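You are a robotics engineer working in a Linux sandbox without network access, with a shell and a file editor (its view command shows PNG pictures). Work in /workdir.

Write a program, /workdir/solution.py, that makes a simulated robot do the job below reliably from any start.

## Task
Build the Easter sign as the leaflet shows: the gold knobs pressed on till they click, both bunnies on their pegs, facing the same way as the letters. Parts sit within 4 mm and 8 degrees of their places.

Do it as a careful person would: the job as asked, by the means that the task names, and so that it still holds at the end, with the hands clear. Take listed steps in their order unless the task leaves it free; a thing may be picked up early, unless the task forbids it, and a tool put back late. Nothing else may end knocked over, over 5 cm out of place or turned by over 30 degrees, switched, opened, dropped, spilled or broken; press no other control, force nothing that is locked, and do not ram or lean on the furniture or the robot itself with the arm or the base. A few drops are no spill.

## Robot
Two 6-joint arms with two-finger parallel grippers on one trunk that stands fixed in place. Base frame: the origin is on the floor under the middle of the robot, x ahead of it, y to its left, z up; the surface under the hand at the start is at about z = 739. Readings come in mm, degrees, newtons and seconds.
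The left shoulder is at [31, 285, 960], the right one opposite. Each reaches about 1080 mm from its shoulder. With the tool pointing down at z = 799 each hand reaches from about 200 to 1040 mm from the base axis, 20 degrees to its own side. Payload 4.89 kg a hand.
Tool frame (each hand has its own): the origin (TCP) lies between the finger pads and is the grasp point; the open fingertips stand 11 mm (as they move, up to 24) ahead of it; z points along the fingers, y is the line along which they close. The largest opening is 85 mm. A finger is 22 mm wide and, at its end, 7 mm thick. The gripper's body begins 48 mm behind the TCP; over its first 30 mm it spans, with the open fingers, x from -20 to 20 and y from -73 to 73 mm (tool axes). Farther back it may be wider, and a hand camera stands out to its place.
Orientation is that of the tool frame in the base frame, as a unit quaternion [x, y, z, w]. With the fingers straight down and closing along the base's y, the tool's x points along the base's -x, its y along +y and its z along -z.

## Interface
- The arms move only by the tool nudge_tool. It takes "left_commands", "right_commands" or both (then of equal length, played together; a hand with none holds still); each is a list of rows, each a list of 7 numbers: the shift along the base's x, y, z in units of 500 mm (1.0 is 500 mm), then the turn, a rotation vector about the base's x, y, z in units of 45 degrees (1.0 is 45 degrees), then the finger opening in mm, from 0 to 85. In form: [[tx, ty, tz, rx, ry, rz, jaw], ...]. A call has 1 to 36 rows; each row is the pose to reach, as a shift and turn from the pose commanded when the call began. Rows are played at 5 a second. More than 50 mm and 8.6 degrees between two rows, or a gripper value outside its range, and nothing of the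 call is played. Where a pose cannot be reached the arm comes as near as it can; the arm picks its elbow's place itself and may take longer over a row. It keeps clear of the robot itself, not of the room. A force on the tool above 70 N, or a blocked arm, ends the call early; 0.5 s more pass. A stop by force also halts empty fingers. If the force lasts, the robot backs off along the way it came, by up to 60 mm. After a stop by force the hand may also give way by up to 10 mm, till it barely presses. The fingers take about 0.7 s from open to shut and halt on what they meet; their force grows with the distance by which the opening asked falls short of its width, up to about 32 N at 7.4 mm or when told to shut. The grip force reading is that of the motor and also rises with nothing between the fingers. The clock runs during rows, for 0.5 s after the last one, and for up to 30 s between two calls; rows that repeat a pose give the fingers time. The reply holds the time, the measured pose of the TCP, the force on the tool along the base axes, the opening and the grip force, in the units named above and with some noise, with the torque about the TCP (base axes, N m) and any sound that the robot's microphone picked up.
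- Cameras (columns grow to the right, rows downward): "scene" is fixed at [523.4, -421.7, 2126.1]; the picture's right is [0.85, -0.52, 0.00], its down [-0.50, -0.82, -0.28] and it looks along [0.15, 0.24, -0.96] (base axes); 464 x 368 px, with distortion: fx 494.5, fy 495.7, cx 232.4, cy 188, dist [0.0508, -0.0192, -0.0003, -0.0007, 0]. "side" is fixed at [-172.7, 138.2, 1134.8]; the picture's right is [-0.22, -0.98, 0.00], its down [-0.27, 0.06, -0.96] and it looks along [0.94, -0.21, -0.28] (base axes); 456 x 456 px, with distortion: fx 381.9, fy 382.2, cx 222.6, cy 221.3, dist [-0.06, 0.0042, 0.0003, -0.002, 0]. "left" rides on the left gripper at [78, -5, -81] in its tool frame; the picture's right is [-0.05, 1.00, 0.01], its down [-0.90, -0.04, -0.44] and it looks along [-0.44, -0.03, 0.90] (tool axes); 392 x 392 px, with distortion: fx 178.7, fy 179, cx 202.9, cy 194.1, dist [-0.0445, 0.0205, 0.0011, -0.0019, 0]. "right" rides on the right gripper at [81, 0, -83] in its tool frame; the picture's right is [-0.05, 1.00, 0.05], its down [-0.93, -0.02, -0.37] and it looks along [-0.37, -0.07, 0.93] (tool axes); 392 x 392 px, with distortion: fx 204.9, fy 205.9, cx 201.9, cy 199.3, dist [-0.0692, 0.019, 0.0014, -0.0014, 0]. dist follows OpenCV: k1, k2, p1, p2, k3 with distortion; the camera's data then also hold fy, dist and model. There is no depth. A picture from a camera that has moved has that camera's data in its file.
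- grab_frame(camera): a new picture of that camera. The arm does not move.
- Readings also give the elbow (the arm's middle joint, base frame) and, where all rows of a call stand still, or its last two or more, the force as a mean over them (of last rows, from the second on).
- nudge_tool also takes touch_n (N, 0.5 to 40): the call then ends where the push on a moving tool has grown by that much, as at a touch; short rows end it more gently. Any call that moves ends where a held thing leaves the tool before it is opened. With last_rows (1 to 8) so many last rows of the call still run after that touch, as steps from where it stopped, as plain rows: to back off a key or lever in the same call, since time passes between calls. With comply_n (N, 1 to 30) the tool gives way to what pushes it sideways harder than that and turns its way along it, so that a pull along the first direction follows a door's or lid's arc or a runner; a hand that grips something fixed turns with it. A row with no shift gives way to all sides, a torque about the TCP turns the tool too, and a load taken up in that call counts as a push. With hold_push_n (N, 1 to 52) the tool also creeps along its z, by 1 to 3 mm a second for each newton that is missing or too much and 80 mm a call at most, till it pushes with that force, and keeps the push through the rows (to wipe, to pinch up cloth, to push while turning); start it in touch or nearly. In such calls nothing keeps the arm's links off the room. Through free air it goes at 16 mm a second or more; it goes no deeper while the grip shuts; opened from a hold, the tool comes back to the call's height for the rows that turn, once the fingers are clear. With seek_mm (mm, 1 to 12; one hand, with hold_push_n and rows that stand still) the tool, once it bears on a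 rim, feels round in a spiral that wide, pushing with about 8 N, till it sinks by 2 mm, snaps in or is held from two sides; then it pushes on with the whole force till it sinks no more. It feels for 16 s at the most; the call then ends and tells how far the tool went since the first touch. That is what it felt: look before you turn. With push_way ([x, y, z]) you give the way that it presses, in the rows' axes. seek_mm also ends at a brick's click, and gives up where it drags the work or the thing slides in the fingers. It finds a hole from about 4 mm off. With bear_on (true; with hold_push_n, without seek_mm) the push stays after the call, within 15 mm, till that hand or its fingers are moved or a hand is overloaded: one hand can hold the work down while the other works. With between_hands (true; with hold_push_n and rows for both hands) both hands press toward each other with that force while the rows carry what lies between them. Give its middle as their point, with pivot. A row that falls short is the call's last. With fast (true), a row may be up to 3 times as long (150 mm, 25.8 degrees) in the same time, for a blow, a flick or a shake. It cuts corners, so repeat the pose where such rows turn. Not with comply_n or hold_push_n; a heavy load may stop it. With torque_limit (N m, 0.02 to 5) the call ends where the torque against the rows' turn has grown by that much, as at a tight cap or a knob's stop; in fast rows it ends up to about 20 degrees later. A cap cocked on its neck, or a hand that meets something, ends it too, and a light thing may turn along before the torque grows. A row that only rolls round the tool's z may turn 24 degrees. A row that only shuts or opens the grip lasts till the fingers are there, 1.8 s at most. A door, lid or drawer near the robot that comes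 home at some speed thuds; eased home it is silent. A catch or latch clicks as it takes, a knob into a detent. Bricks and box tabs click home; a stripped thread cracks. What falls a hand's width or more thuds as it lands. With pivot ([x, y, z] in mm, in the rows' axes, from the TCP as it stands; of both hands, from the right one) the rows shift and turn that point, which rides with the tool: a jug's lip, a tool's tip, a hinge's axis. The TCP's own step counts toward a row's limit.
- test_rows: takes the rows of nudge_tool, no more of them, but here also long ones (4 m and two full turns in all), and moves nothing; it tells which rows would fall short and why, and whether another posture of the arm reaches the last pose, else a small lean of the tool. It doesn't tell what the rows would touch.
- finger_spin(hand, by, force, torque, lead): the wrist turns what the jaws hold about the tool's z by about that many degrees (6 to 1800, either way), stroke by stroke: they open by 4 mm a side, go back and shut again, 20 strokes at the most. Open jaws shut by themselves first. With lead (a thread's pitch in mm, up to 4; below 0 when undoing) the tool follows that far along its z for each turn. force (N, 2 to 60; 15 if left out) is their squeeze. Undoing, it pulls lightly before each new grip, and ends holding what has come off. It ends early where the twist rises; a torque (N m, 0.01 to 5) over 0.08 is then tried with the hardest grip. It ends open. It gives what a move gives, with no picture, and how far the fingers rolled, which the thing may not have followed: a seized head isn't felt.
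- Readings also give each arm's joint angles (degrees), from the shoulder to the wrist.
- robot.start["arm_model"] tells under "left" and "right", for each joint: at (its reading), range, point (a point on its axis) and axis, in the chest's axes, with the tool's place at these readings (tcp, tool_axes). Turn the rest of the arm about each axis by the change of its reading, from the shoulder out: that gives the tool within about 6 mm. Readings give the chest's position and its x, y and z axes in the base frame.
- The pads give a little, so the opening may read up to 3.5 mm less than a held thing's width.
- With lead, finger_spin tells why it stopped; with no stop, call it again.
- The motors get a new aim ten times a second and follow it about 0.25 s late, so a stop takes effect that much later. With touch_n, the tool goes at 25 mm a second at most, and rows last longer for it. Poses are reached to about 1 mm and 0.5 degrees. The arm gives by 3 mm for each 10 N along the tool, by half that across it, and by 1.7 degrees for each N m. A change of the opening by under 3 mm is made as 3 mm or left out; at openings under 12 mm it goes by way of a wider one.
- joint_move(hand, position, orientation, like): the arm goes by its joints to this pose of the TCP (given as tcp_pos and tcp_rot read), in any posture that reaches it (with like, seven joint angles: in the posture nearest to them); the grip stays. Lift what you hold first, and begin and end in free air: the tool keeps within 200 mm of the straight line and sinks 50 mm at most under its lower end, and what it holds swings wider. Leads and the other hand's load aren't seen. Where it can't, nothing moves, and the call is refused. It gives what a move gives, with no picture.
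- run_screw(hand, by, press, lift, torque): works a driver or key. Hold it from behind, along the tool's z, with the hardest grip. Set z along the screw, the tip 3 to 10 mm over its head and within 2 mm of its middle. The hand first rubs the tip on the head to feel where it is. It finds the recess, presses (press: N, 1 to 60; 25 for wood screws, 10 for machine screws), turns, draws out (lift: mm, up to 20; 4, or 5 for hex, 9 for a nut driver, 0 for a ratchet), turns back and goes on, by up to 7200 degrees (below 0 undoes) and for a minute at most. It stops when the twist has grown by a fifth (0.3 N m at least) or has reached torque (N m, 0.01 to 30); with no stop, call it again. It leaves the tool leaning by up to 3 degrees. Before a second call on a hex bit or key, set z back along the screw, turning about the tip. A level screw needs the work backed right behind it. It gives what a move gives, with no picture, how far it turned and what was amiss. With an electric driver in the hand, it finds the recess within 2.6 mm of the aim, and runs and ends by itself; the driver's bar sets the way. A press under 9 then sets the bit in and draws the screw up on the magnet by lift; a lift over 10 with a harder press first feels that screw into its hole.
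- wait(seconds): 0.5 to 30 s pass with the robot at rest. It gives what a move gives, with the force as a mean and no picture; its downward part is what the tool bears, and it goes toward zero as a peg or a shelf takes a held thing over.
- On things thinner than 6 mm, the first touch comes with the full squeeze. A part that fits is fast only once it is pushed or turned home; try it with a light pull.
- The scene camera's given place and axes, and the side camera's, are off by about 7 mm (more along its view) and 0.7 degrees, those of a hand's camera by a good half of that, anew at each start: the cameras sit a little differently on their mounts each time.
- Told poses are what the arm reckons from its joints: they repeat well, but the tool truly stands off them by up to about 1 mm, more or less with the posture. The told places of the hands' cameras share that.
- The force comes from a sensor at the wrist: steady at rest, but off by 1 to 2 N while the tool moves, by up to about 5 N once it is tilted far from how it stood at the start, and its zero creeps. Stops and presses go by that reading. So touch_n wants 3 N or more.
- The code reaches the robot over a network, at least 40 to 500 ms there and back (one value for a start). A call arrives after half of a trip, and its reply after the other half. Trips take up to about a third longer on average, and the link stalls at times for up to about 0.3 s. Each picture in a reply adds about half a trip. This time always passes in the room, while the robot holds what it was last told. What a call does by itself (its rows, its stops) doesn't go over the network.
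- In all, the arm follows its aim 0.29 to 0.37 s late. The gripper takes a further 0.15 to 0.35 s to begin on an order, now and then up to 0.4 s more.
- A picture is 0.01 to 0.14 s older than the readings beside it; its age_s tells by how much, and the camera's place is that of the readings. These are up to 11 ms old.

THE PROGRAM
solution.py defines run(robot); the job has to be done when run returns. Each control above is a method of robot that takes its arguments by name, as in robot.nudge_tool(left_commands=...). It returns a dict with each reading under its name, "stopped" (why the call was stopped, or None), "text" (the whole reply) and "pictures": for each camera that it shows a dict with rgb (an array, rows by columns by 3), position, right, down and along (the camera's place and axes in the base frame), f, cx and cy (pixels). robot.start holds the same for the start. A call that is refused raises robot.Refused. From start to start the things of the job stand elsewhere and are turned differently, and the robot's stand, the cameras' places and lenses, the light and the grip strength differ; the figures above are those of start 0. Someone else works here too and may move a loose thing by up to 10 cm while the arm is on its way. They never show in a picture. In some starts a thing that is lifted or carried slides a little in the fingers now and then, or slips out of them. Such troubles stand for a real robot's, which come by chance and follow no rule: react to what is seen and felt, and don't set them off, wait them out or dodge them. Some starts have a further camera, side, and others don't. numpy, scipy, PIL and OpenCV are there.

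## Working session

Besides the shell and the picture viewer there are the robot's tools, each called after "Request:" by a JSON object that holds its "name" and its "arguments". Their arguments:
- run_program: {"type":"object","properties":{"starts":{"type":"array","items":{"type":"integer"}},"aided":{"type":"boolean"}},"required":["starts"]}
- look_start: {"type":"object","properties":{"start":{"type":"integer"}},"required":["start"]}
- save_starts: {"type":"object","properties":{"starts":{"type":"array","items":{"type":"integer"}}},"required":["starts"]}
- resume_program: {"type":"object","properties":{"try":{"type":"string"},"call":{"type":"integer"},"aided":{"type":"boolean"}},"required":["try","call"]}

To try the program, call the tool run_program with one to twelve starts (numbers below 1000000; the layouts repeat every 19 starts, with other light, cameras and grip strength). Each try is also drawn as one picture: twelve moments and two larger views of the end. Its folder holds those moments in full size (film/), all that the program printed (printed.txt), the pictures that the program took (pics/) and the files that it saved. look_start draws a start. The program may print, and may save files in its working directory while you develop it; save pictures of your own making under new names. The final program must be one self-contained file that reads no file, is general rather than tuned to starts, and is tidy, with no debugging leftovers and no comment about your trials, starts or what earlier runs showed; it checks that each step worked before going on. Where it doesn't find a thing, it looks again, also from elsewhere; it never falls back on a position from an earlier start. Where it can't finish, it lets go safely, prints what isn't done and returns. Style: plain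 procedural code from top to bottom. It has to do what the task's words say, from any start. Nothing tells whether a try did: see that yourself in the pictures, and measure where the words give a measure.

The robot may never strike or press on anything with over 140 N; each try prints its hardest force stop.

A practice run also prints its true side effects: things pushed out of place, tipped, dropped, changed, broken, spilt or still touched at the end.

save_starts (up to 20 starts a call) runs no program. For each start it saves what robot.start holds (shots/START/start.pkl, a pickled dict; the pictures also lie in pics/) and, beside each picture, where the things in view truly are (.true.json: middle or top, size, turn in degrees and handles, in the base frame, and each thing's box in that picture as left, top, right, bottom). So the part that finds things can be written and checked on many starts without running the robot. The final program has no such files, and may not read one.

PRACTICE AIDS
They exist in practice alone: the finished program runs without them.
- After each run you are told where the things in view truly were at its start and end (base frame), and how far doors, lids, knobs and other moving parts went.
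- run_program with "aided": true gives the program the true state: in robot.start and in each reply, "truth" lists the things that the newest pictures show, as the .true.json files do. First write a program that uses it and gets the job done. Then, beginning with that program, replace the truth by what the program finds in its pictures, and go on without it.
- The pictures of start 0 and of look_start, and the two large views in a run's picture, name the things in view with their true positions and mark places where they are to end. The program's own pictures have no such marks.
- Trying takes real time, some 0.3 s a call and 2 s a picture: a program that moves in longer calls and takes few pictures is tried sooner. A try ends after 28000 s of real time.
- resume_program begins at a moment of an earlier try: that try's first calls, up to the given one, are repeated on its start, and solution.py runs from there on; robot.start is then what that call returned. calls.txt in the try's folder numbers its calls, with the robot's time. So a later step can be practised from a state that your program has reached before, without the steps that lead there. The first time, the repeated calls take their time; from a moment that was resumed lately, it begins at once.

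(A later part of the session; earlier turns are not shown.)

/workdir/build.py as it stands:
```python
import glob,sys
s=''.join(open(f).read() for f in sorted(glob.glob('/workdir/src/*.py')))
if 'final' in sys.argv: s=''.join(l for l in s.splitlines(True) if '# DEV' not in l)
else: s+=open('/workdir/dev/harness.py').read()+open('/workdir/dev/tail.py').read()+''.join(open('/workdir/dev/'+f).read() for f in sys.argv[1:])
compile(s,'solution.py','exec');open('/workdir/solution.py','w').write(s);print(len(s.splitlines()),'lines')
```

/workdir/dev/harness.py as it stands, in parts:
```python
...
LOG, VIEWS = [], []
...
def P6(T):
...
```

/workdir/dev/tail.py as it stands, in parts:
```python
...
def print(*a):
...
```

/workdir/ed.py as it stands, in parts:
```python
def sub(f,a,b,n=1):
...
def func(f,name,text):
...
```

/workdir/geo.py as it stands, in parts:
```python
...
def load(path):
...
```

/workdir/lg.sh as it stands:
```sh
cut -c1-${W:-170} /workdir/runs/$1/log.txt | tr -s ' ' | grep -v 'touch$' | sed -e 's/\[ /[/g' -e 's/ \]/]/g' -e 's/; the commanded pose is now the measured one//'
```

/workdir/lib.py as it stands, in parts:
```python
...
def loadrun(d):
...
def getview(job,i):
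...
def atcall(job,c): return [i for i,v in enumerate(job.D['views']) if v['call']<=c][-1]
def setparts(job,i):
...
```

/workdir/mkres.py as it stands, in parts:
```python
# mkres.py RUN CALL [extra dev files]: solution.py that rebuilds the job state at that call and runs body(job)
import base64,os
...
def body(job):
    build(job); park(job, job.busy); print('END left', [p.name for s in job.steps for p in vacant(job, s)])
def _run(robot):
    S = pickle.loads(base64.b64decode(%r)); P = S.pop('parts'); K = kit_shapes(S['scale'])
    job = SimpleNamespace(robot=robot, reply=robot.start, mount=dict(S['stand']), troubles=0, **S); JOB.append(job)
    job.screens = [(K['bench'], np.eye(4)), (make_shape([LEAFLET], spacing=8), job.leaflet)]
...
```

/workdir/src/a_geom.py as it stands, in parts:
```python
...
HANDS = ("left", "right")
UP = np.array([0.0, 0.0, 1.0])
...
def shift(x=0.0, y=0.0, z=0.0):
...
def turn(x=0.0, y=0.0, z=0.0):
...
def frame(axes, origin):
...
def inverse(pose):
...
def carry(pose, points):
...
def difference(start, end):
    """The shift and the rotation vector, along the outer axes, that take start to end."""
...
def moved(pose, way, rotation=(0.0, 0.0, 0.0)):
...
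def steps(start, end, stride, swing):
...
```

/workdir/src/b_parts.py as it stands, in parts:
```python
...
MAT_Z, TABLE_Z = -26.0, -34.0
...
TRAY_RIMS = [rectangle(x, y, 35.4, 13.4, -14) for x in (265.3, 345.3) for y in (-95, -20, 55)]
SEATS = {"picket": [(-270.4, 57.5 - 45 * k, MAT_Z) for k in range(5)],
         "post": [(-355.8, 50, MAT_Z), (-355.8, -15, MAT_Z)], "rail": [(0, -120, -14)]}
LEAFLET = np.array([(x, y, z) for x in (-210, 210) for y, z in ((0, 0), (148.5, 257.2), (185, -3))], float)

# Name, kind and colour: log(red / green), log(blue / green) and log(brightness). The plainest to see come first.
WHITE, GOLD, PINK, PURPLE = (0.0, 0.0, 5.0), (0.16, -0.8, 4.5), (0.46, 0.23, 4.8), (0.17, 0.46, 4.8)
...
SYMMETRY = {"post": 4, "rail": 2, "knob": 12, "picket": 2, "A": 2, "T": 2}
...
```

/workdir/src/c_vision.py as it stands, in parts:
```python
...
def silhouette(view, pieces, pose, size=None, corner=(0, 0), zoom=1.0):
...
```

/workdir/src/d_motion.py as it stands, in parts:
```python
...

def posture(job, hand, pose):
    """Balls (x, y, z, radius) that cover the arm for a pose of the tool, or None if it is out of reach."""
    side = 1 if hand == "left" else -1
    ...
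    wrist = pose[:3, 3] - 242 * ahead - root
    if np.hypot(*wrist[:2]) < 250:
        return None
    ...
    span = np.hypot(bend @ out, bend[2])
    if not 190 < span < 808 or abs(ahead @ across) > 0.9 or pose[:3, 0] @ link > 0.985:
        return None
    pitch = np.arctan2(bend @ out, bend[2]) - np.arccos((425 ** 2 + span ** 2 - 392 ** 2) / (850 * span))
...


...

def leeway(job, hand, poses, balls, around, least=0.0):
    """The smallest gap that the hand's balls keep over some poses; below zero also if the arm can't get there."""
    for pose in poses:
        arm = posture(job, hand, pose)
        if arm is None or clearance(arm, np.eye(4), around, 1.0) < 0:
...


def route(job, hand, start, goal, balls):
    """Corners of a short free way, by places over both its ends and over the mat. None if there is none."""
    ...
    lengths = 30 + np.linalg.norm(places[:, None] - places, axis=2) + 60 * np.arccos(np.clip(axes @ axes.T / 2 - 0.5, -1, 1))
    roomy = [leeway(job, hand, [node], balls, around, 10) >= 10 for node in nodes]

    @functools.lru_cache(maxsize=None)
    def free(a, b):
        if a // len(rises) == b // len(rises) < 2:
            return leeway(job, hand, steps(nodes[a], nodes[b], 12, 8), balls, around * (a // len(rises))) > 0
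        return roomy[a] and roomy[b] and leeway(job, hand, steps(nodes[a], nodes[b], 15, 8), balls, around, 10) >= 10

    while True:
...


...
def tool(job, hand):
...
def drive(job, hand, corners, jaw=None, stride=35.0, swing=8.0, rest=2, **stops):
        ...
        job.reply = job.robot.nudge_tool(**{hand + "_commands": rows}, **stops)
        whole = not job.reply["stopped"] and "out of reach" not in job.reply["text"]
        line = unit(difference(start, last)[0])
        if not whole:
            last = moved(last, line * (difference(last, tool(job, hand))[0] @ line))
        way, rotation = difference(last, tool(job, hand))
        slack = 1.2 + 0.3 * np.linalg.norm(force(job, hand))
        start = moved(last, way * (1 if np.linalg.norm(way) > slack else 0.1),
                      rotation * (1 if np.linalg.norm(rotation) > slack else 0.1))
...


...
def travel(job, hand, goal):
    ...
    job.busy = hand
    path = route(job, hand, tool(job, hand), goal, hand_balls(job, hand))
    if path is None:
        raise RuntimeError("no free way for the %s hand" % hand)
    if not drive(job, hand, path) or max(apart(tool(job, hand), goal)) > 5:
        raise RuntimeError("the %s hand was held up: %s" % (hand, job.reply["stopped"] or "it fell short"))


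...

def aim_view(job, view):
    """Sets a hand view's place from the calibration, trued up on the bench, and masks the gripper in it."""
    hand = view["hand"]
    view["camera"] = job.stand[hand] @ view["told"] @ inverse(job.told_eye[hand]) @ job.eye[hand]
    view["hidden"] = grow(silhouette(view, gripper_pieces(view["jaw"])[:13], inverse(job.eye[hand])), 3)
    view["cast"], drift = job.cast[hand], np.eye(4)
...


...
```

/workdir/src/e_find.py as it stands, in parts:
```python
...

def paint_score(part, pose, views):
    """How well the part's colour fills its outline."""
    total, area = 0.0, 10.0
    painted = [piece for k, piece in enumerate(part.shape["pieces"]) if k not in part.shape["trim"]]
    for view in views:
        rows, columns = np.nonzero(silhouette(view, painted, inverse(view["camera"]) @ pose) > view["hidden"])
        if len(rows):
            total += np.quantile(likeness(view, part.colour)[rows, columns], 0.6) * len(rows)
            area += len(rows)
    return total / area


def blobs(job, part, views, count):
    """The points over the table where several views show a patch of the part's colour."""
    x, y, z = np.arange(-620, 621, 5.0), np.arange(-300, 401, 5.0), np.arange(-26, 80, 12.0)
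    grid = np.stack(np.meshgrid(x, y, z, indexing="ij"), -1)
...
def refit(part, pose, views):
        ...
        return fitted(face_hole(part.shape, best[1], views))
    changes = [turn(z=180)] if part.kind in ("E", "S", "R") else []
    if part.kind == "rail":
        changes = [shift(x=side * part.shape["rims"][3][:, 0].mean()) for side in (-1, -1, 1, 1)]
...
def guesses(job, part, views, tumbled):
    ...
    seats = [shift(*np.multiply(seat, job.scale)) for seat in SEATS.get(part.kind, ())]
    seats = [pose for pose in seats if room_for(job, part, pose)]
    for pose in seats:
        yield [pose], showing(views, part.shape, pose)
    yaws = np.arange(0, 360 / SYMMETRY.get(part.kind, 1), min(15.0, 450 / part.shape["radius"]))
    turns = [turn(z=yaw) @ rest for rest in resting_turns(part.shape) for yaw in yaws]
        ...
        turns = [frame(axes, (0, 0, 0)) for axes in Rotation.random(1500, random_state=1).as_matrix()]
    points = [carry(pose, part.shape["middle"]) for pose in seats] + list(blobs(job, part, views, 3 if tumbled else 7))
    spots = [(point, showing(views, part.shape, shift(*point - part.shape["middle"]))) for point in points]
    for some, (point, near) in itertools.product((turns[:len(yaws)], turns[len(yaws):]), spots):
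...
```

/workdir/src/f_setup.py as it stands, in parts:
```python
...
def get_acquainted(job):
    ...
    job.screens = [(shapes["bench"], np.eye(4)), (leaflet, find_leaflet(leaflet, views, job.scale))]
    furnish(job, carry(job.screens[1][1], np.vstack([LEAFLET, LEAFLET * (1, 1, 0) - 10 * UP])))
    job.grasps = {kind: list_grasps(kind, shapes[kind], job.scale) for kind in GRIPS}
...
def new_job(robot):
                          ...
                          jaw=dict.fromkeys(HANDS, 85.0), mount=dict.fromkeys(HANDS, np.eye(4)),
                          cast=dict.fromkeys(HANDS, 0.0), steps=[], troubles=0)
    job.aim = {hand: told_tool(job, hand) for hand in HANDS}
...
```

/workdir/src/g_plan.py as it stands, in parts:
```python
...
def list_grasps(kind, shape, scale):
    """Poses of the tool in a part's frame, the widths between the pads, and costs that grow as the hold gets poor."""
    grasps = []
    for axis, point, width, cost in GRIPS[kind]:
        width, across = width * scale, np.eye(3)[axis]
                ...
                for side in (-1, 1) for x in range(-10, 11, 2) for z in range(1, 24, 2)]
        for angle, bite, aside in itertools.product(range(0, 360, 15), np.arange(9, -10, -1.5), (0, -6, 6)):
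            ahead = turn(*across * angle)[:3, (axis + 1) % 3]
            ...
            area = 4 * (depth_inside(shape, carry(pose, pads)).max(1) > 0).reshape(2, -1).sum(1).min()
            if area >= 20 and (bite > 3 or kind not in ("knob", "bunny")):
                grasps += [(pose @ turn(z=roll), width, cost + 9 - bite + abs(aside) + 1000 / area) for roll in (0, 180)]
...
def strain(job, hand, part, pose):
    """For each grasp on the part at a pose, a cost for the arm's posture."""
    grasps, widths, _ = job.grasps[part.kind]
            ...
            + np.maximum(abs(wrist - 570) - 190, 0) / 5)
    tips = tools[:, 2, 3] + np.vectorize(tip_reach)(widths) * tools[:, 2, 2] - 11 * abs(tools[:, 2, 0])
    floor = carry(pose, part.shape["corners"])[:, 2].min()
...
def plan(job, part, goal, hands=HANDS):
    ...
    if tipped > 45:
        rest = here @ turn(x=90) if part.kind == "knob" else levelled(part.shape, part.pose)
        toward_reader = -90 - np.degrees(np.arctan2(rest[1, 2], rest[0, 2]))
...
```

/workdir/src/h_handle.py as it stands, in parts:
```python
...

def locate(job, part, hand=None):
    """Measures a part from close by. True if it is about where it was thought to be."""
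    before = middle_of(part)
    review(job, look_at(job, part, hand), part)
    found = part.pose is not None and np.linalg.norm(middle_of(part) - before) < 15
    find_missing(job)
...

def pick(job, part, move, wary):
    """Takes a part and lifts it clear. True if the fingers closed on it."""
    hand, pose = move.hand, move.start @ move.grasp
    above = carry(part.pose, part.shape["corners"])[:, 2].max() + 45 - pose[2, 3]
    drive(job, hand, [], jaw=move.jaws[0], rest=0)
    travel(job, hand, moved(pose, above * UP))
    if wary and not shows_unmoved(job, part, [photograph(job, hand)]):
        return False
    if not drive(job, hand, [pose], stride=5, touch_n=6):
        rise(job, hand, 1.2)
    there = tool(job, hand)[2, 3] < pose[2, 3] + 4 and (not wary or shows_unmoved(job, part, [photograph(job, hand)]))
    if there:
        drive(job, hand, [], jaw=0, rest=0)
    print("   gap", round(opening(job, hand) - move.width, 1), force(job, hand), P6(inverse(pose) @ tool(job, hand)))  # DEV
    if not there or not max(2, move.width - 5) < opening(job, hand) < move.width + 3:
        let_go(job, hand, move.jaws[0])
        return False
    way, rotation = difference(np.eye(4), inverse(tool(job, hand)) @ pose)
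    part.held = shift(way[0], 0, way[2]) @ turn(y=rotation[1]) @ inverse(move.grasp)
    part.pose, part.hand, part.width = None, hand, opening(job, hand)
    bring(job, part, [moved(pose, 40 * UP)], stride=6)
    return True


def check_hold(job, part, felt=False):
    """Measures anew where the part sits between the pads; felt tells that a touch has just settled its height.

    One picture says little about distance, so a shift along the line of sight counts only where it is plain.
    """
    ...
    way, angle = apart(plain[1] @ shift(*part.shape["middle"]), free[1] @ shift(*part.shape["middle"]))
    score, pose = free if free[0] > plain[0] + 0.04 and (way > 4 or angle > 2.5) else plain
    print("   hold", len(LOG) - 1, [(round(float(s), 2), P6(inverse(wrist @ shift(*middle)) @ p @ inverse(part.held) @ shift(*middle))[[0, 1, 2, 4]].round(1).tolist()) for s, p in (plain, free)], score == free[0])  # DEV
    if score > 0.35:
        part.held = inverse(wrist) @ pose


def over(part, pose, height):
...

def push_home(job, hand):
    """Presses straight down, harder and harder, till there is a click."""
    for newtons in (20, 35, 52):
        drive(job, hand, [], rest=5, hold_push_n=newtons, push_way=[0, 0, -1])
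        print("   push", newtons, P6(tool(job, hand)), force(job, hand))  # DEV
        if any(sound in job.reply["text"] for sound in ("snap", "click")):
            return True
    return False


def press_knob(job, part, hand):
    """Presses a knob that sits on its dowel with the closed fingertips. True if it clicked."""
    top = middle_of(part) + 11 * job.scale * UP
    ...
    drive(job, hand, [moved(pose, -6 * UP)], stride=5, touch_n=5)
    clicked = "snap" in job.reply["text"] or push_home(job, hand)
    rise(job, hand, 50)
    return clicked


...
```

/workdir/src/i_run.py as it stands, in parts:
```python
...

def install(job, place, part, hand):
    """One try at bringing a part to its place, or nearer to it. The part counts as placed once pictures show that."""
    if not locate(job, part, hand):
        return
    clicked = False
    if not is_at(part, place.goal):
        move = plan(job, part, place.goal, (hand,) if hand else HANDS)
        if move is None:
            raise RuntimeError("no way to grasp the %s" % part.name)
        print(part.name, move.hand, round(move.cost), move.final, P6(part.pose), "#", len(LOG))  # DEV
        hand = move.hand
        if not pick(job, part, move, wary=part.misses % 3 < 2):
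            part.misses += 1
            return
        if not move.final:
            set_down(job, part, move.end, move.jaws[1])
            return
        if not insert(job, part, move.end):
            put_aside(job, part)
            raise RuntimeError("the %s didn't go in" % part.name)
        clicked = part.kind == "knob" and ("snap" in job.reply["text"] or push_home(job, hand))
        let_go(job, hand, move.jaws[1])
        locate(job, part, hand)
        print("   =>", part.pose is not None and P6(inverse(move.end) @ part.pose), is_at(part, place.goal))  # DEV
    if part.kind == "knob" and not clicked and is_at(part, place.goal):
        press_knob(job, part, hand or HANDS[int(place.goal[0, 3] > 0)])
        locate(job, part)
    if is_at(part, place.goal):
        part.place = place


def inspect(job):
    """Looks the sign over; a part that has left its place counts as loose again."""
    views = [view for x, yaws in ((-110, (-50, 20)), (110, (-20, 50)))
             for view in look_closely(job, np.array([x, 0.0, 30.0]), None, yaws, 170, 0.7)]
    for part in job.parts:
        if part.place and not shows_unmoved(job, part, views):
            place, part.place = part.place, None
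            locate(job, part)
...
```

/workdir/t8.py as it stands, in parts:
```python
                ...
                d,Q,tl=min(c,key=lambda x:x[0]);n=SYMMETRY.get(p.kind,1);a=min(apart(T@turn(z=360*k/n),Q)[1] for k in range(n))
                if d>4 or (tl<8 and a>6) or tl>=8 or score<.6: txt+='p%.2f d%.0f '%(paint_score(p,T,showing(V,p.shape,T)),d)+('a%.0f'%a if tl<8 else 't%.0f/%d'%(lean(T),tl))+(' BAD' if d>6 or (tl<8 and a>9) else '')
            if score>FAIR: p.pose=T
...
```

```bash
cd /workdir && export OMP_NUM_THREADS=1 OPENBLAS_NUM_THREADS=1 && cat > t18.py <<'E'
# when did things move without being held (aided runs)
from lib import *
for d in sys.argv[1:]:
    D=pickle.load(open(f'runs/{d}/views.pkl','rb'));last={};print(d)
    for v in D['views']:
        for t in v['truth'] or []:
            if 'bunny' in t['name']:
                c=np.r_[t['centre'],t['yaw']]
                if t['name'] in last and 1.5<np.abs(c-last[t['name']])[:3].max()<15: print('  ',v['call'],t['name'],c-last[t['name']]);last[t['name']]=c
                elif t['name'] not in last or np.abs(c-last[t['name']])[:3].max()>=15: last[t['name']]=c
E
python3 t18.py 014_start3 014_start5; sh lg.sh 014_start0 | grep -A14 '^green S'; cat t13.py; python3 t13.py 014_start0 014_start3 014_start5 014_start6 014_start8 014_start15 | cut -c1-150 | head -30
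```

```text
014_start3
   436 black bunny [ 4. -1.  0.  1.]
   436 beige bunny [ 8. -2.  0.  1.]
014_start5
green S right 174 False [280.6 128.24 -31.69 0. 0. 19.97] # 475
 still green S 1 0.85 [0.7 0.3]
 still green S 1 0.59 [1.8 0.6]
 gap -0.0 [0.13 -0.76 -1.84] [-0.73 0.12 -0.58 -0.04 0.07 -0.1]
 hold 484 [(0.61, [-0.3, -0.0, -0.2, 0.0]), (0.9, [0.2, 0.0, 1.0, 2.5])] False
 refit green S True 0.78 [0.9 0.3]
green S left 16 True [0.32 -186.15 -23.65 0. 0. 119.68] # 493
 still green S 1 0.83 [0.9 0.8]
 still green S 1 0.74 [1.3 0.8]
 gap -0.0 [0.3 0.01 1.03] [0.28 0.23 -0.08 0.15 0.09 -0.02]
 hold 502 [(0.57, [0.2, -1.2, 0.1, 0.0]), (0.56, [9.5, -1.6, -0.3, -7.2])] False
 short 0 [0.11 0. 12.52 0.21 -0. 0.05] [-0.08 -0.3 2.]
 hold 505 [(0.6, [0.4, -0.7, 0.0, 0.0]), (0.59, [0.7, -0.7, 0.0, 1.1])] False
 short 1 [0.71 0.2 12.94 0.21 -0.03 0.05] [-0.03 -0.58 1.7]
 short 2 [-1.45 1.04 12.94 0.16 0.07 0.05] [-0.03 -0.22 1.6]
 short 3 [2.16 0.45 12.64 0.26 -0.13 0.05] [0.72 0.36 1.8]
 short 4 [-0.23 1.78 12.94 0.16 0.07 0.05] [0.56 0.11 1.3]
 short 5 [0.44 -1.71 -0.25 0.16 0.07 0.05] [0.03 -0.14 1.1]
 refit green S True 0.71 [2.4 0.5]
 => [0.27 0.32 0.93 0. 0. -0.38] True
 refit black bunny True 0.81 [0.2 1.]
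# true in-hand offset (tool frame) for tagged pictures
from lib import *
for d in sys.argv[1:]:
    job=loadrun(d);out=[]
    for i,v in enumerate(job.D['views']):
        p=[p for p in setparts(job,i) if p.hand]
        if p:
            p=p[0];m=carry(v['tool']@p.held,p.shape['middle']);M=job.stand[v['hand']]
            c=[(carry(M,t['centre']),t) for t in v['truth'] if p.name.split()[0] in t['name']]
            if c:
                c,t=min(c,key=lambda c:np.linalg.norm(c[0]-m));e=(c-m)@v['tool'][:3,:3]
                if np.abs(e).max()>1.7 or abs(t['tilt']-lean(v['tool']@p.held))>2: out.append('%s #%d %s %s t%d'%(p.name,v['call'],v['tag'],e.round(1),t['tilt']))
    print(d,'; '.join(out))
014_start0 green S #505  [0.7 2.5 0. ] t1; black bunny #535  [-0.3 -0.4  2.5] t0
014_start3 blue T #436  [-6.1  0.4  1.5] t17; blue T #453  [ 0.7 -0.1  1.2] t0; blue T #470  [ 0.6 -0.1  0.1] t0; blue T #487  [0.3 0.4 1.6] t0; blue 
014_start5 post #113  [-1.8 -0.5  0.2] t0; yellow A #478  [ 0.7 -0.1 -1.7] t0
014_start6 pink E #492  [-0.6  0.1  2.2] t0
014_start8 post #106  [-0.6  0.2  3.5] t0; post #109  [-2.5  0.6  0.6] t0; yellow A #346  [-0.7  0.2  4.1] t0; blue T #391  [-0.4  0.2  2.1] t0; purpl
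014_start15 orange R #420  [ 1.  -0.9 -2. ] t0; purple E #478  [ 1.3 -0.6 -1.7] t1
```

```bash
cd /workdir && export OMP_NUM_THREADS=1 OPENBLAS_NUM_THREADS=1 && rm -f v/a.png && cat > t19.py <<'E'
from lib import *
job=loadrun('014_start3');D=job.D
for c in (65,427,431,433,436,444,600):
    v=D['views'][atcall(job,c)];print(v['call'],[(t['name'][:10],[int(x) for x in t['centre']],t['yaw']) for t in v['truth'] if any(k in t['name'] for k in ('bunny','base','rail','tray','mat'))])
print({t['name'] for v in D['views'] for t in v['truth']})
for c in range(431,437): print(c,[l for l in D['texts'][c][2].split('\n') if 'right' in l and ('force' in l or 'pos' in l)])
cv2.imwrite('v/a.png',np.hstack([np.asarray(D['views'][atcall(job,c)]['rgb'],np.uint8)[...,::-1] for c in (427,436,444)]))
E
python3 t19.py
```

```text
64 [('fence rail', [620, -23, 760], 101.0), ('black bunn', [520, 148, 772], 124.0), ('beige bunn', [516, -176, 772], 167.0)]
427 [('fence rail', [755, 2, 824], 92.0), ('black bunn', [520, 148, 772], 124.0), ('beige bunn', [516, -176, 772], 167.0)]
430 [('fence rail', [755, 2, 824], 92.0), ('black bunn', [520, 148, 772], 124.0), ('beige bunn', [516, -176, 772], 167.0)]
432 [('fence rail', [755, 2, 824], 92.0), ('black bunn', [520, 148, 772], 124.0), ('beige bunn', [516, -176, 772], 167.0)]
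436 [('fence rail', [760, 4, 824], 93.0), ('black bunn', [524, 147, 772], 125.0), ('beige bunn', [524, -178, 772], 168.0)]
444 [('fence rail', [760, 4, 824], 93.0), ('black bunn', [524, 147, 772], 125.0), ('beige bunn', [524, -178, 772], 168.0)]
600 [('fence rail', [760, 4, 824], 93.0), ('black bunn', [524, 147, 772], 125.0), ('beige bunn', [524, -178, 772], 168.0)]
{'pink letter', 'orange letter', 'black bunny', 'purple letter', 'yellow letter', 'beige bunny', 'fence rail', 'green letter', 'blue letter', 'fence picket', 'fence post'}
431 ['right_tcp_pos: [784.5, -245.2, 791.2]', 'right_wrist_force: [0.0, -0.1, -0.6]', 'right_mean force: [-0.12, 0.19, -0.53]', 'right_gripper_force: 0.0']
432 []
433 ['right_tcp_pos: [781.7, -244.9, 790.1]', 'right_wrist_force: [-7.8, -0.4, -0.4]', 'right_mean force: [-5.17, 0.02, -0.23]', 'right_gripper_force: 40.8']
434 ['right_tcp_pos: [787.8, -244.8, 832.0]', 'right_wrist_force: [-0.2, 0.3, -0.6]', 'right_mean force: [-0.25, 0.27, -0.6]', 'right_gripper_force: 40.9']
435 ['right_tcp_pos: [534.7, -6.8, 809.3]', 'right_wrist_force: [0.0, 0.5, 0.4]', 'right_mean force: [-0.16, 0.77, 0.08]', 'right_gripper_force: 41.4']
436 []
```

View /workdir/v/a.png

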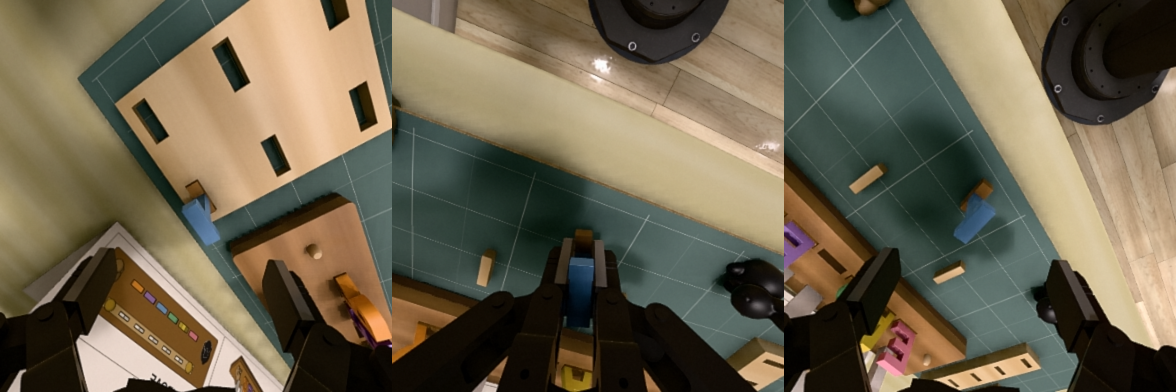

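```bash
cd /workdir && export OMP_NUM_THREADS=1 OPENBLAS_NUM_THREADS=1 && cat > t20.py <<'E'
from lib import *
for d in sys.argv[1:]:
    job=loadrun(d);D=job.D;out=[]
    for i,v in enumerate(D['views']):
        if not v['parts']: continue
        setparts(job,i);w=getview(job,i);aim_view(job,w)
        e=match_edges(job.screens[0][0],inverse(w['camera']),w,1)
        out.append((v['call'],edge_score(*job.screens[0],[w]),e['span'].sum() if e else 0,np.linalg.norm((job.mount[v['hand']]@inverse(job.stand[v['hand']])@shift(*w['tool'][:2,3]))[:3,3]-np.r_[w['tool'][:2,3],0])))
    o=np.array(out)
    for part in ([o[o[:,0]<433],o[o[:,0]>433]] if d=='014_start3' else [o]):
        print(d,len(part),'score',np.quantile(part[:,1],[0,.05,.5,.95,1]),'span',np.quantile(part[:,2],[0,.05,.5]).round(),'drift',np.quantile(part[:,3],[.5,.95,1]))
E
python3 t20.py 014_start3 014_start0 014_start6 014_start8 014_start15 014_start5
```

```text
014_start3 116 score [0.65 0.74 0.85 0.93 0.95] span [106. 202. 443.] drift [0.36 0.65 1.03]
014_start3 61 score [0.23 0.25 0.29 0.37 0.38] span [158. 175. 280.] drift [0.93 1.33 1.67]
014_start0 153 score [0.57 0.76 0.86 0.93 0.95] span [ 53. 122. 405.] drift [0.39 0.86 1.95]
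014_start6 180 score [0.51 0.72 0.87 0.93 0.95] span [ 60. 144. 393.] drift [0.34 0.9  1.84]
014_start8 149 score [0.55 0.71 0.85 0.93 0.95] span [ 64. 170. 393.] drift [0.46 0.88 1.51]
014_start15 163 score [0.67 0.74 0.86 0.93 0.95] span [ 84. 132. 351.] drift [0.38 1.07 1.72]
014_start5 150 score [0.62 0.72 0.86 0.93 0.95] span [ 67. 106. 294.] drift [0.43 0.97 1.66]
```

```bash
cd /workdir && cp -r src src_014 && cat > e1.py <<'E'
from ed import *
# reach with a margin for goals, without one on the way
sub('d_','''def posture(job, hand, pose):
    """Balls (x, y, z, radius) that cover the arm for a pose of the tool, or None if it is out of reach."""''',
'''def posture(job, hand, pose, margin=1):
    """Balls (x, y, z, radius) that cover the arm for a pose of the tool, or None if it is out of reach.

    Poses to stop at keep a margin from the joints' limits, so that there is always a way on from them.
    """''')
sub('d_','''    if np.hypot(*wrist[:2]) < 250:''','''    if np.hypot(*wrist[:2]) < 245 + 10 * margin:''')
sub('d_','''    if not 190 < span < 808 or abs(ahead @ across) > 0.9 or pose[:3, 0] @ link > 0.985:
''','''    if (abs(span - 498) > 312 - 5 * margin or abs(ahead @ across) > 0.91 - 0.02 * margin
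            or pose[:3, 0] @ link > 0.978 - 0.02 * margin):
''')
sub('d_','def leeway(job, hand, poses, balls, around, least=0.0):','def leeway(job, hand, poses, balls, around, least=0.0, margin=1):')
sub('d_','arm = posture(job, hand, pose)','arm = posture(job, hand, pose, margin)')
sub('d_','def route(job, hand, start, goal, balls):','def route(job, hand, start, goal, balls, gap):')
sub('d_','''    roomy = [leeway(job, hand, [node], balls, around, 10) >= 10 for node in nodes]
''','''    roomy = [leeway(job, hand, [node], balls, around, gap, 0) >= gap for node in nodes]
''')
sub('d_','balls, around * (a // len(rises))) > 0','balls, around * (a // len(rises)), 0, 0) > 0')
sub('d_','''        return roomy[a] and roomy[b] and leeway(job, hand, steps(nodes[a], nodes[b], 15, 8), balls, around, 10) >= 10
''','''        return roomy[a] and roomy[b] and leeway(job, hand, steps(nodes[a], nodes[b], 1.5 * gap, 0.8 * gap),
                                                balls, around, gap, 0) >= gap
''')
sub('d_','''    path = route(job, hand, tool(job, hand), goal, hand_balls(job, hand))
''','''    start, balls = tool(job, hand), hand_balls(job, hand)
    wide = route(job, hand, start, goal, balls, 10)
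    path = wide or route(job, hand, start, goal, balls, 4)
''')
sub('d_','''    if not drive(job, hand, path) or max''','''    pace = {} if wide else {"stride": 10, "swing": 4}
    if not drive(job, hand, path, **pace) or max''')
# the commanded pose
sub('d_','''        whole = not job.reply["stopped"] and "out of reach" not in job.reply["text"]
''','''        whole = not job.reply["stopped"] and "out of reach" not in job.reply["text"]
        job.clicks += "snap" in job.reply["text"] or "click" in job.reply["text"]
''')
sub('d_','''        slack = 1.2 + 0.3 * np.linalg.norm(force(job, hand))
''','''        slack = 1.2 + (0.8 if whole else 0.3) * np.linalg.norm(force(job, hand))
''')
sub('f_','steps=[], troubles=0)','steps=[], troubles=0, clicks=0, tried=[])')
# views
sub('d_','''def aim_view(job, view):''','''def eye_pose(job, view):
    hand = view["hand"]
    return job.stand[hand] @ view["told"] @ inverse(job.told_eye[hand]) @ job.eye[hand]


def aim_view(job, view):''')
sub('d_','''    view["camera"] = job.stand[hand] @ view["told"] @ inverse(job.told_eye[hand]) @ job.eye[hand]
''','''    view["camera"] = eye_pose(job, view)
''')
func('e_','paint_score','''
def paint_score(part, pose, views):
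    """How well the part's colour fills its outline, but for where its trim is in front."""
    total, area, pieces = 0.0, 10.0, part.shape["pieces"]
    painted = [piece for k, piece in enumerate(pieces) if k not in part.shape["trim"]]
    for view in views:
        local = inverse(view["camera"]) @ pose
        sight = inverse(local)[:3, 3] - part.shape["middle"]
        trim = [pieces[k] for k in part.shape["trim"] if (pieces[k].mean(0) - part.shape["middle"]) @ sight > 0]
        rows, columns = np.nonzero(silhouette(view, painted, local) > view["hidden"] | silhouette(view, trim, local))
        if len(rows):
            total += np.quantile(likeness(view, part.colour)[rows, columns], 0.6) * len(rows)
            area += len(rows)
    return total / area
''')
sub('e_','''    changes = [turn(z=180)] if part.kind in ("E", "S", "R") else []
''','''    changes = [turn(*axis * 180) for axis in np.eye(3)] if part.kind in tuple("EASTR") else []
''')
sub('b_','''         "post": [(-355.8, 50, MAT_Z), (-355.8, -15, MAT_Z)], "rail": [(0, -120, -14)]}''',
'''         "post": [(-355.8, 50, MAT_Z), (-355.8, -15, MAT_Z)], "rail": [(0, -120, -14)],
         **dict.fromkeys("EASTR", [(*rim[:, :2].mean(0), MAT_Z) for rim in TRAY_RIMS])}''')
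sub('e_','''        yield [pose], showing(views, part.shape, pose)
''','''        yield [pose, pose @ turn(z=180)][:1 if part.kind in SYMMETRY else 2], showing(views, part.shape, pose)
''')
sub('e_','''    points = [carry(pose, part.shape["middle"]) for pose in seats] + list(blobs(job, part, views, 3 if tumbled else 7))
''','''    points = [carry(pose, part.shape["middle"]) for pose in seats if part.kind not in tuple("EASTR")]
    points += blobs(job, part, views, 3 if tumbled else 7)
''')
# grasps
sub('g_','''        for angle, bite, aside in itertools.product(range(0, 360, 15), np.arange(9, -10, -1.5), (0, -6, 6)):''',
'''        for angle, bite, aside in itertools.product(range(0, 360, 15), bites, (0, -6, 6)):''')
sub('g_','''    grasps = []
''','''    bites = {"knob": (6, 4.5), "bunny": (9, 7.5, 6, 4.5)}.get(kind, np.arange(9, -10, -1.5))
    grasps = []
''')
sub('g_',''' and (bite > 3 or kind not in ("knob", "bunny")):''',':')
sub('g_','''    tips = tools''','''    for tried in job.tried:
        cost += 20 * (np.abs((tools - tried)[:, :3] * (40, 40, 40, 1)).max(axis=(1, 2)) < 15)
    tips = tools''')
sub('g_','''a cost for the arm's posture."""''','''a cost for the arm's posture, and for having failed there before."""''')
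sub('g_','''        rest = here @ turn(x=90) if part.kind == "knob" else levelled''','''        rest = here @ turn(x=90) if part.kind == "knob" or tipped > 135 else levelled''')
# picking
func('h_','pick','''
def pick(job, part, move, wary):
    """Takes a part and lifts it clear. True if the fingers closed on it squarely."""
    hand, pose = move.hand, move.start @ move.grasp
    above = carry(part.pose, part.shape["corners"])[:, 2].max() + 45 - pose[2, 3]
    job.tried.append(pose)
    drive(job, hand, [], jaw=move.jaws[0], rest=0)
    travel(job, hand, moved(pose, above * UP))
    if wary and not shows_unmoved(job, part, [photograph(job, hand)]):
        return False
    unloaded = force(job, hand)
    if not drive(job, hand, [pose], stride=5, touch_n=6):
        rise(job, hand, 1.2)
    there = tool(job, hand)[2, 3] < pose[2, 3] + 4 and (not wary or shows_unmoved(job, part, [photograph(job, hand)]))
    if there:
        drive(job, hand, [], jaw=0, rest=0)
    print("   gap", round(opening(job, hand) - move.width, 1), force(job, hand) - unloaded, P6(inverse(pose) @ tool(job, hand)))  # DEV
    askew = np.linalg.norm((force(job, hand) - unloaded)[:2]) > (4.5 if wary else 9)
    if not there or askew or not max(2, move.width - 5) < opening(job, hand) < move.width + 3:
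        let_go(job, hand, move.jaws[0])
        return False
    way, rotation = difference(np.eye(4), inverse(tool(job, hand)) @ pose)
    part.held = shift(way[0], 0, way[2]) @ turn(y=rotation[1]) @ inverse(move.grasp)
    part.pose, part.hand, part.width = None, hand, opening(job, hand)
    bring(job, part, [moved(pose, 40 * UP)], stride=6)
    job.tried.pop()
    return True
''')
sub('h_','''    score, pose = free if free[0] > plain[0] + 0.04 and (way > 4 or angle > 2.5) else plain
''','''    score, pose = free if part.kind != "knob" and free[0] > plain[0] + 0.06 and (way > 4.5 or angle > 3) else plain
''')
sub('h_','''        part.held = inverse(wrist) @ pose
''','''        part.held = inverse(wrist) @ pose
        part.held[1, 3] += middle[1] - carry(part.held, part.shape["middle"])[1]
''')
sub('h_','''    """Presses straight down, harder and harder, till there is a click."""
    for newtons in (20, 35, 52):
        drive(job, hand, [], rest=5, hold_push_n=newtons, push_way=[0, 0, -1])
        print("   push", newtons, P6(tool(job, hand)), force(job, hand))  # DEV
        if any(sound in job.reply["text"] for sound in ("snap", "click")):
            return True
    return False
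''','''    """Presses straight down, harder and harder, till there has been a click."""
    for newtons in (20, 35, 52):
        if not job.clicks:
            drive(job, hand, [], rest=5, hold_push_n=newtons, push_way=[0, 0, -1])
            print("   push", newtons, P6(tool(job, hand)), force(job, hand))  # DEV
''')
sub('h_',''' with the closed fingertips. True if it clicked."""''',''' with the closed fingertips."""''')
sub('h_','''    clicked = "snap" in job.reply["text"] or push_home(job, hand)
    rise(job, hand, 50)
    return clicked
''','''    push_home(job, hand)
    rise(job, hand, 50)
''')
sub('h_','''def locate(job, part, hand=None):''','''def follow_bench(job):
    """Finds the bench again after it has slid on the table. What stands on it has gone along."""
    bench, (leaflet, easel) = job.screens[0][0], job.screens[1]
    views = [view for x in (-150, 150) for view in look_closely(job, np.array([x, -30.0, 0.0]), None, (-30, 30), 300, 0.2)]
    starts = [shift(x, y) for x in (-15, 0, 15) for y in (-15, 0, 15)]
    for view in views:
        stand = job.stand[view["hand"]]
        view.update(camera=eye_pose(job, view), screens=())
        starts.append(stand @ spot_base(view, inverse(stand), 380, 3, np.arange(-20, 21, 2), [job.scale])[1])
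    slides = [fit(bench, start, views, [20, 20, 0, 0, 0, 5], (8, 5, 3, 2, 1, 1)) for start in starts]
    back = inverse(max(slides, key=lambda slide: edge_score(bench, slide, views)))
    print("bench", P6(inverse(back)), edge_score(bench, inverse(back), views))  # DEV
    job.stand = {hand: back @ job.stand[hand] for hand in HANDS}
    job.mount, job.screens[1] = dict(job.stand), (leaflet, back @ easel)
    furnish(job, carry(back @ easel, EASEL))


def locate(job, part, hand=None):''')
sub('h_','''    review(job, look_at(job, part, hand), part)
''','''    views = look_at(job, part, hand)
    if views and edge_score(*job.screens[0], views) < 0.45:
        follow_bench(job)
        views = look_at(job, part, hand)
    review(job, views, part)
''')
sub('f_','carry(job.screens[1][1], np.vstack([LEAFLET, LEAFLET * (1, 1, 0) - 10 * UP]))','carry(job.screens[1][1], EASEL)')
sub('b_','''(185, -3))], float)
''','''(185, -3))], float)
EASEL = np.vstack([LEAFLET, LEAFLET * (1, 1, 0) - 10 * UP])
''')
func('i_','install','''
def install(job, place, part, hand):
    """One try at bringing a part to its place, or nearer to it.

    A knob counts as placed once it has clicked on its dowel, any other part once pictures show it there.
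    """
    if not locate(job, part, hand):
        return
    hand, job.clicks = hand or HANDS[int(place.goal[0, 3] > 0)], 0
    if not is_at(part, place.goal):
        move = plan(job, part, place.goal, (hand,)) or plan(job, part, place.goal)
        if move is None:
            raise RuntimeError("no way to grasp the %s" % part.name)
        print(part.name, move.hand, round(move.cost), move.final, P6(part.pose), "#", len(LOG))  # DEV
        hand = move.hand
        if not pick(job, part, move, wary=part.misses % 3 < 2):
            part.misses += 1
            return
        if not move.final:
            set_down(job, part, move.end, move.jaws[1])
            return
        job.clicks = 0
        if not insert(job, part, move.end):
            put_aside(job, part)
            raise RuntimeError("the %s didn't go in" % part.name)
        if part.kind == "knob":
            push_home(job, hand)
        let_go(job, hand, move.jaws[1])
        if part.kind != "knob" or not job.clicks:
            locate(job, part, hand)
        print("   =>", part.pose is not None and P6(inverse(move.end) @ part.pose), is_at(part, place.goal))  # DEV
    if part.kind == "knob" and not job.clicks and is_at(part, place.goal):
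        press_knob(job, part, hand)
    if part.kind == "knob" and job.clicks:
        part.pose, part.place = place.goal, place
    elif is_at(part, place.goal) and (part.kind != "knob" or place.tries > 3):
        part.place = place
''')
sub('i_','''    """Looks the sign over; a part that has left its place counts as loose again."""''',
'''    """Looks the sign over; a part that has left its place counts as loose again. The knobs lock the fence's frame."""''')
sub('i_','''        if part.place and not shows''','''        if part.place and part.kind not in ("post", "rail", "knob") and not shows''')
sub('i_','''        park(job, job.busy)
''','''        park(job, job.busy or "right")
''')
sub('mkres.py' if 0 else './mkres.py','troubles=0, **S','troubles=0, clicks=0, tried=[], **S')
E
python3 e1.py && python3 build.py && export OMP_NUM_THREADS=1 OPENBLAS_NUM_THREADS=1 && cat t8.py && python3 mkres.py 014_start3 444
```

```text
1706 lines
from lib import *
cv2.setNumThreads(1)
for s in map(int,sys.argv[1:]):
    D,V=loadviews(f'runs/009_start{s}/views.pkl');t0=time.time()
    job=SimpleNamespace(scale=D['scale'],stand=D['mount'],mount=dict(D['mount']),eye=D['eye'],told_eye=D['told_eye'],cast={},screens=[],parts=[]);b=kit_shapes(1.)['bench'];S=[]
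    for h in HANDS:
        W=[v for v in V if v['hand']==h];job.cast[h]=colour_cast(W);calibrate(job,h,W,b,[3,3,0,.1,.1,.5,3,3,3,.3,.3,.3,1]);S.append(job.scale)
    sc=job.scale=np.mean(S);K=kit_shapes(sc);TP=trueposes(D,s,K);lf=make_shape([LEAFLET],spacing=8)
    job.screens=[(K['bench'],np.eye(4)),(lf,find_leaflet(lf,V,sc))];V=[aim_view(job,v) for v in V]
    r=read_leaflet(job,V);out=[str(np.round(S,3).tolist())+str(P6(job.screens[1][1]))+r[0][0]+r[1][0]+' %.0fs'%(time.time()-t0)]
    job.parts=[SimpleNamespace(name=n,kind=k,colour=c,shape=K[k],pose=None) for n,k,c in KIT]
    for p in job.parts:
        t=time.time();score,T=search(job,p,V);txt=''
        if T is not None:
            m=carry(T,p.shape['middle']);c=[(np.linalg.norm(carry(Q,p.shape['middle'])-m),Q,tl) for n,Q,tl in TP if n in p.name]
            if c:
                d,Q,tl=min(c,key=lambda x:x[0]);n=SYMMETRY.get(p.kind,1);a=min(apart(T@turn(z=360*k/n),Q)[1] for k in range(n))
                if d>4 or (tl<8 and a>6) or tl>=8 or score<.6: txt+='p%.2f d%.0f '%(paint_score(p,T,showing(V,p.shape,T)),d)+('a%.0f'%a if tl<8 else 't%.0f/%d'%(lean(T),tl))+(' BAD' if d>6 or (tl<8 and a>9) else '')
            if score>FAIR: p.pose=T
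        out.append('%s %.2f %s%s'%(p.name[:4],score,txt,' %.0fs'%(time.time()-t) if time.time()-t>4 else ''))
    print(s,'|'.join(out),'%.0fs'%(time.time()-t0))
1722 lines
resume at call 444
```

```bash
cd /workdir && cat > e1.py <<'E'
from ed import *
sub('e_','''    seats = [pose for pose in seats if room_for(job, part, pose)]
    for pose in seats:
        yield [pose, pose @ turn(z=180)][:1 if part.kind in SYMMETRY else 2], showing(views, part.shape, pose)
''','''    seats = [(pose, showing(views, part.shape, pose)) for pose in seats if room_for(job, part, pose)]
    for pose, near in sorted(seats, key=lambda seat: -paint_score(part, *seat)):
        yield [pose, pose @ turn(z=180)][:1 if part.kind in SYMMETRY else 2], near
''')
sub('e_','for pose in seats if part.kind not in','for pose, _ in seats if part.kind not in')
E
python3 e1.py && export OMP_NUM_THREADS=1 OPENBLAS_NUM_THREADS=1 && python3 mkres.py 014_start3 444; ls -d runs/009*  | tr '\n' ' '; (python3 t8.py 0 1 2 3 4 5 6 7 8 > o1.txt 2>&1 & python3 t8.py 9 10 11 12 13 14 15 16 17 18 > o2.txt 2>&1; wait); cat o1.txt o2.txt | python3 -c "
import sys,re
for l in sys.stdin:
    p=l.strip().split('|');print(p[0][:3],[x for x in p[1:] if not re.fullmatch(r'\w+ 0\.\d+ ',x)])"
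```

```text
1722 lines
resume at call 444
runs/009_start0 runs/009_start1 runs/009_start15 runs/009_start18 runs/009_start2 runs/009_start4 runs/009_start5 runs/009_start7 runs/009_start8 runs/009_start9 0 [ ['beig 0.80  25s']
1 [ ['oran 0.81 p0.65 d1 t91/90 7s', 'beig 0.73  4s 35s']
2 [ ['purp 0.61  13s', 'beig 0.52 p0.63 d4 t3/17 20s 55s']
Tra []
Fil []
D,V []
~~~ []
Fil []
D=p []
~~~ []
Fil []
9 [ ['pink 0.61  14s', 'purp 0.62  13s', 'gree 0.59 p0.99 d1 a0 9s', 'oran 0.73 p0.59 d1 t90/90 6s', 'beig 0.80  62s']
Tra []
Fil []
D,V []
~~~ []
Fil []
D=p []
~~~ []
Fil []
```

```bash
cd /workdir && export OMP_NUM_THREADS=1 OPENBLAS_NUM_THREADS=1; (python3 t8.py 4 5 7 > o1.txt 2>&1 & python3 t8.py 8 15 18 > o2.txt 2>&1; wait); cat o1.txt o2.txt | python3 -c "
import sys,re
for l in sys.stdin:
    p=l.strip().split('|');print(p[0][:3],[x for x in p[1:] if not re.fullmatch(r'\w+ 0\.\d+ ',x)])"
```

```text
4 [ ['oran 0.70 p0.84 d1 t91/91 8s', 'beig 0.73  34s']
5 [ ['gree 0.68 p0.82 d1 t92/92 7s', 'yell 0.74 p0.77 d1 t90/90 7s', 'rail 0.72  4s', 'beig 0.74  41s']
7 [ ['purp 0.75 p0.92 d0 t90/91 6s', 'rail 0.82 p0.56 d0 a6', 'beig 0.80  29s']
8 [ ['pink 0.69 p0.95 d1 t90/90 7s', 'gree 0.44 p0.99 d2 a179 BAD 12s', 'beig 0.82  44s']
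15  ['pink 0.82 p0.99 d1 t90/90 7s', 'purp 0.85 p0.97 d1 t90/90 7s', 'beig 0.70  37s']
18  ['blue 0.83 p0.95 d2 t90/90 5s', 'beig 0.74  33s']
```

Request:
{"name": "resume_program", "arguments": {"try": "014_start3", "call": 444, "aided": true}}

```text
start 3: the program ran to its end; ended at 1183 s after 93 calls; force stops 0; side effects: none; picture: runs/015_start3/film.png
truly, at the start (base frame, mm): fence post middle [754.0, 333.0, 786.0], turned 8.0 degrees; fence post middle [694.0, 331.0, 786.0], turned -178.0 degrees; fence rail middle [620.0, -23.0, 760.0], turned 101.0 degrees; fence picket middle [765.0, 254.0, 800.0], turned -88.0 degrees; fence picket middle [723.0, 253.0, 800.0], turned -88.0 degrees; fence picket middle [681.0, 251.0, 800.0], turned -88.0 degrees; fence picket middle [639.0, 249.0, 800.0], turned -88.0 degrees; fence picket middle [597.0, 247.0, 800.0], turned -88.0 degrees; pink letter middle [609.0, -328.0, 774.0], turned 154.0 degrees; yellow letter middle [831.0, -297.0, 766.0], turned -85.0 degrees; green letter middle [865.0, -344.0, 766.0], turned -17.0 degrees; blue letter middle [783.0, -244.0, 774.0], turned 92.0 degrees; purple letter middle [647.0, -325.0, 774.0], turned 92.0 degrees; orange letter middle [713.0, -247.0, 774.0], turned 92.0 degrees; black bunny middle [520.0, 148.0, 772.0], turned 124.0 degrees; beige bunny middle [516.0, -176.0, 772.0], turned 167.0 degrees
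truly, at the end (base frame, mm): fence post middle [754.0, 127.0, 797.0], turned 3.0 degrees; fence post middle [767.0, -119.0, 797.0], turned -177.0 degrees; fence rail middle [760.0, 4.0, 824.0], turned 93.0 degrees; fence picket middle [756.0, 90.0, 811.0], turned -86.0 degrees; fence picket middle [758.0, 47.0, 811.0], turned -87.0 degrees; fence picket middle [760.0, 4.0, 811.0], turned -87.0 degrees; fence picket middle [763.0, -39.0, 811.0], turned -87.0 degrees; fence picket middle [765.0, -82.0, 811.0], turned -87.0 degrees; pink letter middle [698.0, 98.0, 785.0], turned -87.0 degrees; yellow letter middle [699.0, 59.0, 785.0], turned 93.0 degrees; green letter middle [702.0, 21.0, 785.0], turned -87.0 degrees; blue letter middle [703.0, -19.0, 785.0], turned -87.0 degrees; purple letter middle [706.0, -59.0, 785.0], turned -87.0 degrees; orange letter middle [708.0, -98.0, 785.0], turned -87.0 degrees; black bunny middle [703.0, 159.0, 797.0], turned 4.0 degrees; beige bunny middle [719.0, -158.0, 797.0], turned 4.0 degrees
END left []
END calls 94 pics 31 robot time 1182.8 real 156
```

```bash
cd /workdir && python3 sm.py 015; sh lg.sh 015_start3 | head -8; python3 sm.py 014_start8 | uniq | head -40
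```

```text
== 015_start3
   bench [-1. 5.2 0. 0. 0. 0.78] 0.6961935793807005
  black#42 still black bunny 1 0.32 [0.9 1.5]
  beige#65 END left []
  beige#65 END calls 94 pics 31 robot time 1182.8 real 156
bench [-1. 5.2 0. 0. 0. 0.78] 0.6961935793807005
 refit blue T True 0.78 [59.3 180.]
blue T left 12 True [-2.39 -187.11 -23.95 0. 0. -71.94] # 20
 still blue T 1 0.79 [1.2 0.2]
 still blue T 1 0.83 [1. 0.3]
 gap 0.0 [0.3 -0.36 0.86] [-0.39 -0.31 0.01 -0.24 0.13 -0.17]
 hold 29 [(0.7, [1.0, -0.1, 0.6, 0.0]), (0.72, [1.4, -0.1, -0.3, -0.4])] False
 short 0 [-0.32 0.06 -0.68 -0.03 0.15 -0.04] [0.98 -0.35 2.5]
== 014_start8
  post#97 short 0 [-0.06 -0.47 15.41 -0.08 0.16 -0.1] [0.33 -0.16 1.6]
  post#97 hold 109 [(0.6, [-3.2, -0.2, 0.8, 0.0]), (0.7, [-2.5, -0.1, 0.1, 0.8])] False
  post#97 short 1 [-0.84 -0.02 -0.35 -0.15 0.16 -0.] [-0.3 -0.05 1.4]
  knob#188 push 52 [125.19 36.81 83.51 179.61 0.21 -90.33] [2.65 -5.07 49.48]
  yellow#336 hold 346 [(0.66, [1.9, -0.1, 1.2, 0.0]), (0.76, [0.7, -0.1, 3.6, -0.6])] False
  yellow#336 firm 3.3877367862917325
  pink#449 still pink E 1 0.07 [0.4 0.2]
  pink#449 refit pink E True 0.02 [3.2 2.3]
  pink#449 search pink E 0.84 [374.34 113.15 -26.2 -89.84 -0.67 27.84] 458
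  pink#462 #471 right hand out of reach, approached as far as the arm can: row 10 (row 10: the arm would meet the robot's body; short by 4.0 
  beige#525 The sign is built.
  beige#525 END calls 554 pics 175 robot time 1203.5 real 994
```

```bash
cd /workdir && python3 build.py && df -h . | tail -1 && du -sh runs
```

```text
1706 lines
/dev/vda        252G  3.4G   78G   5% /
1.9G	runs
```

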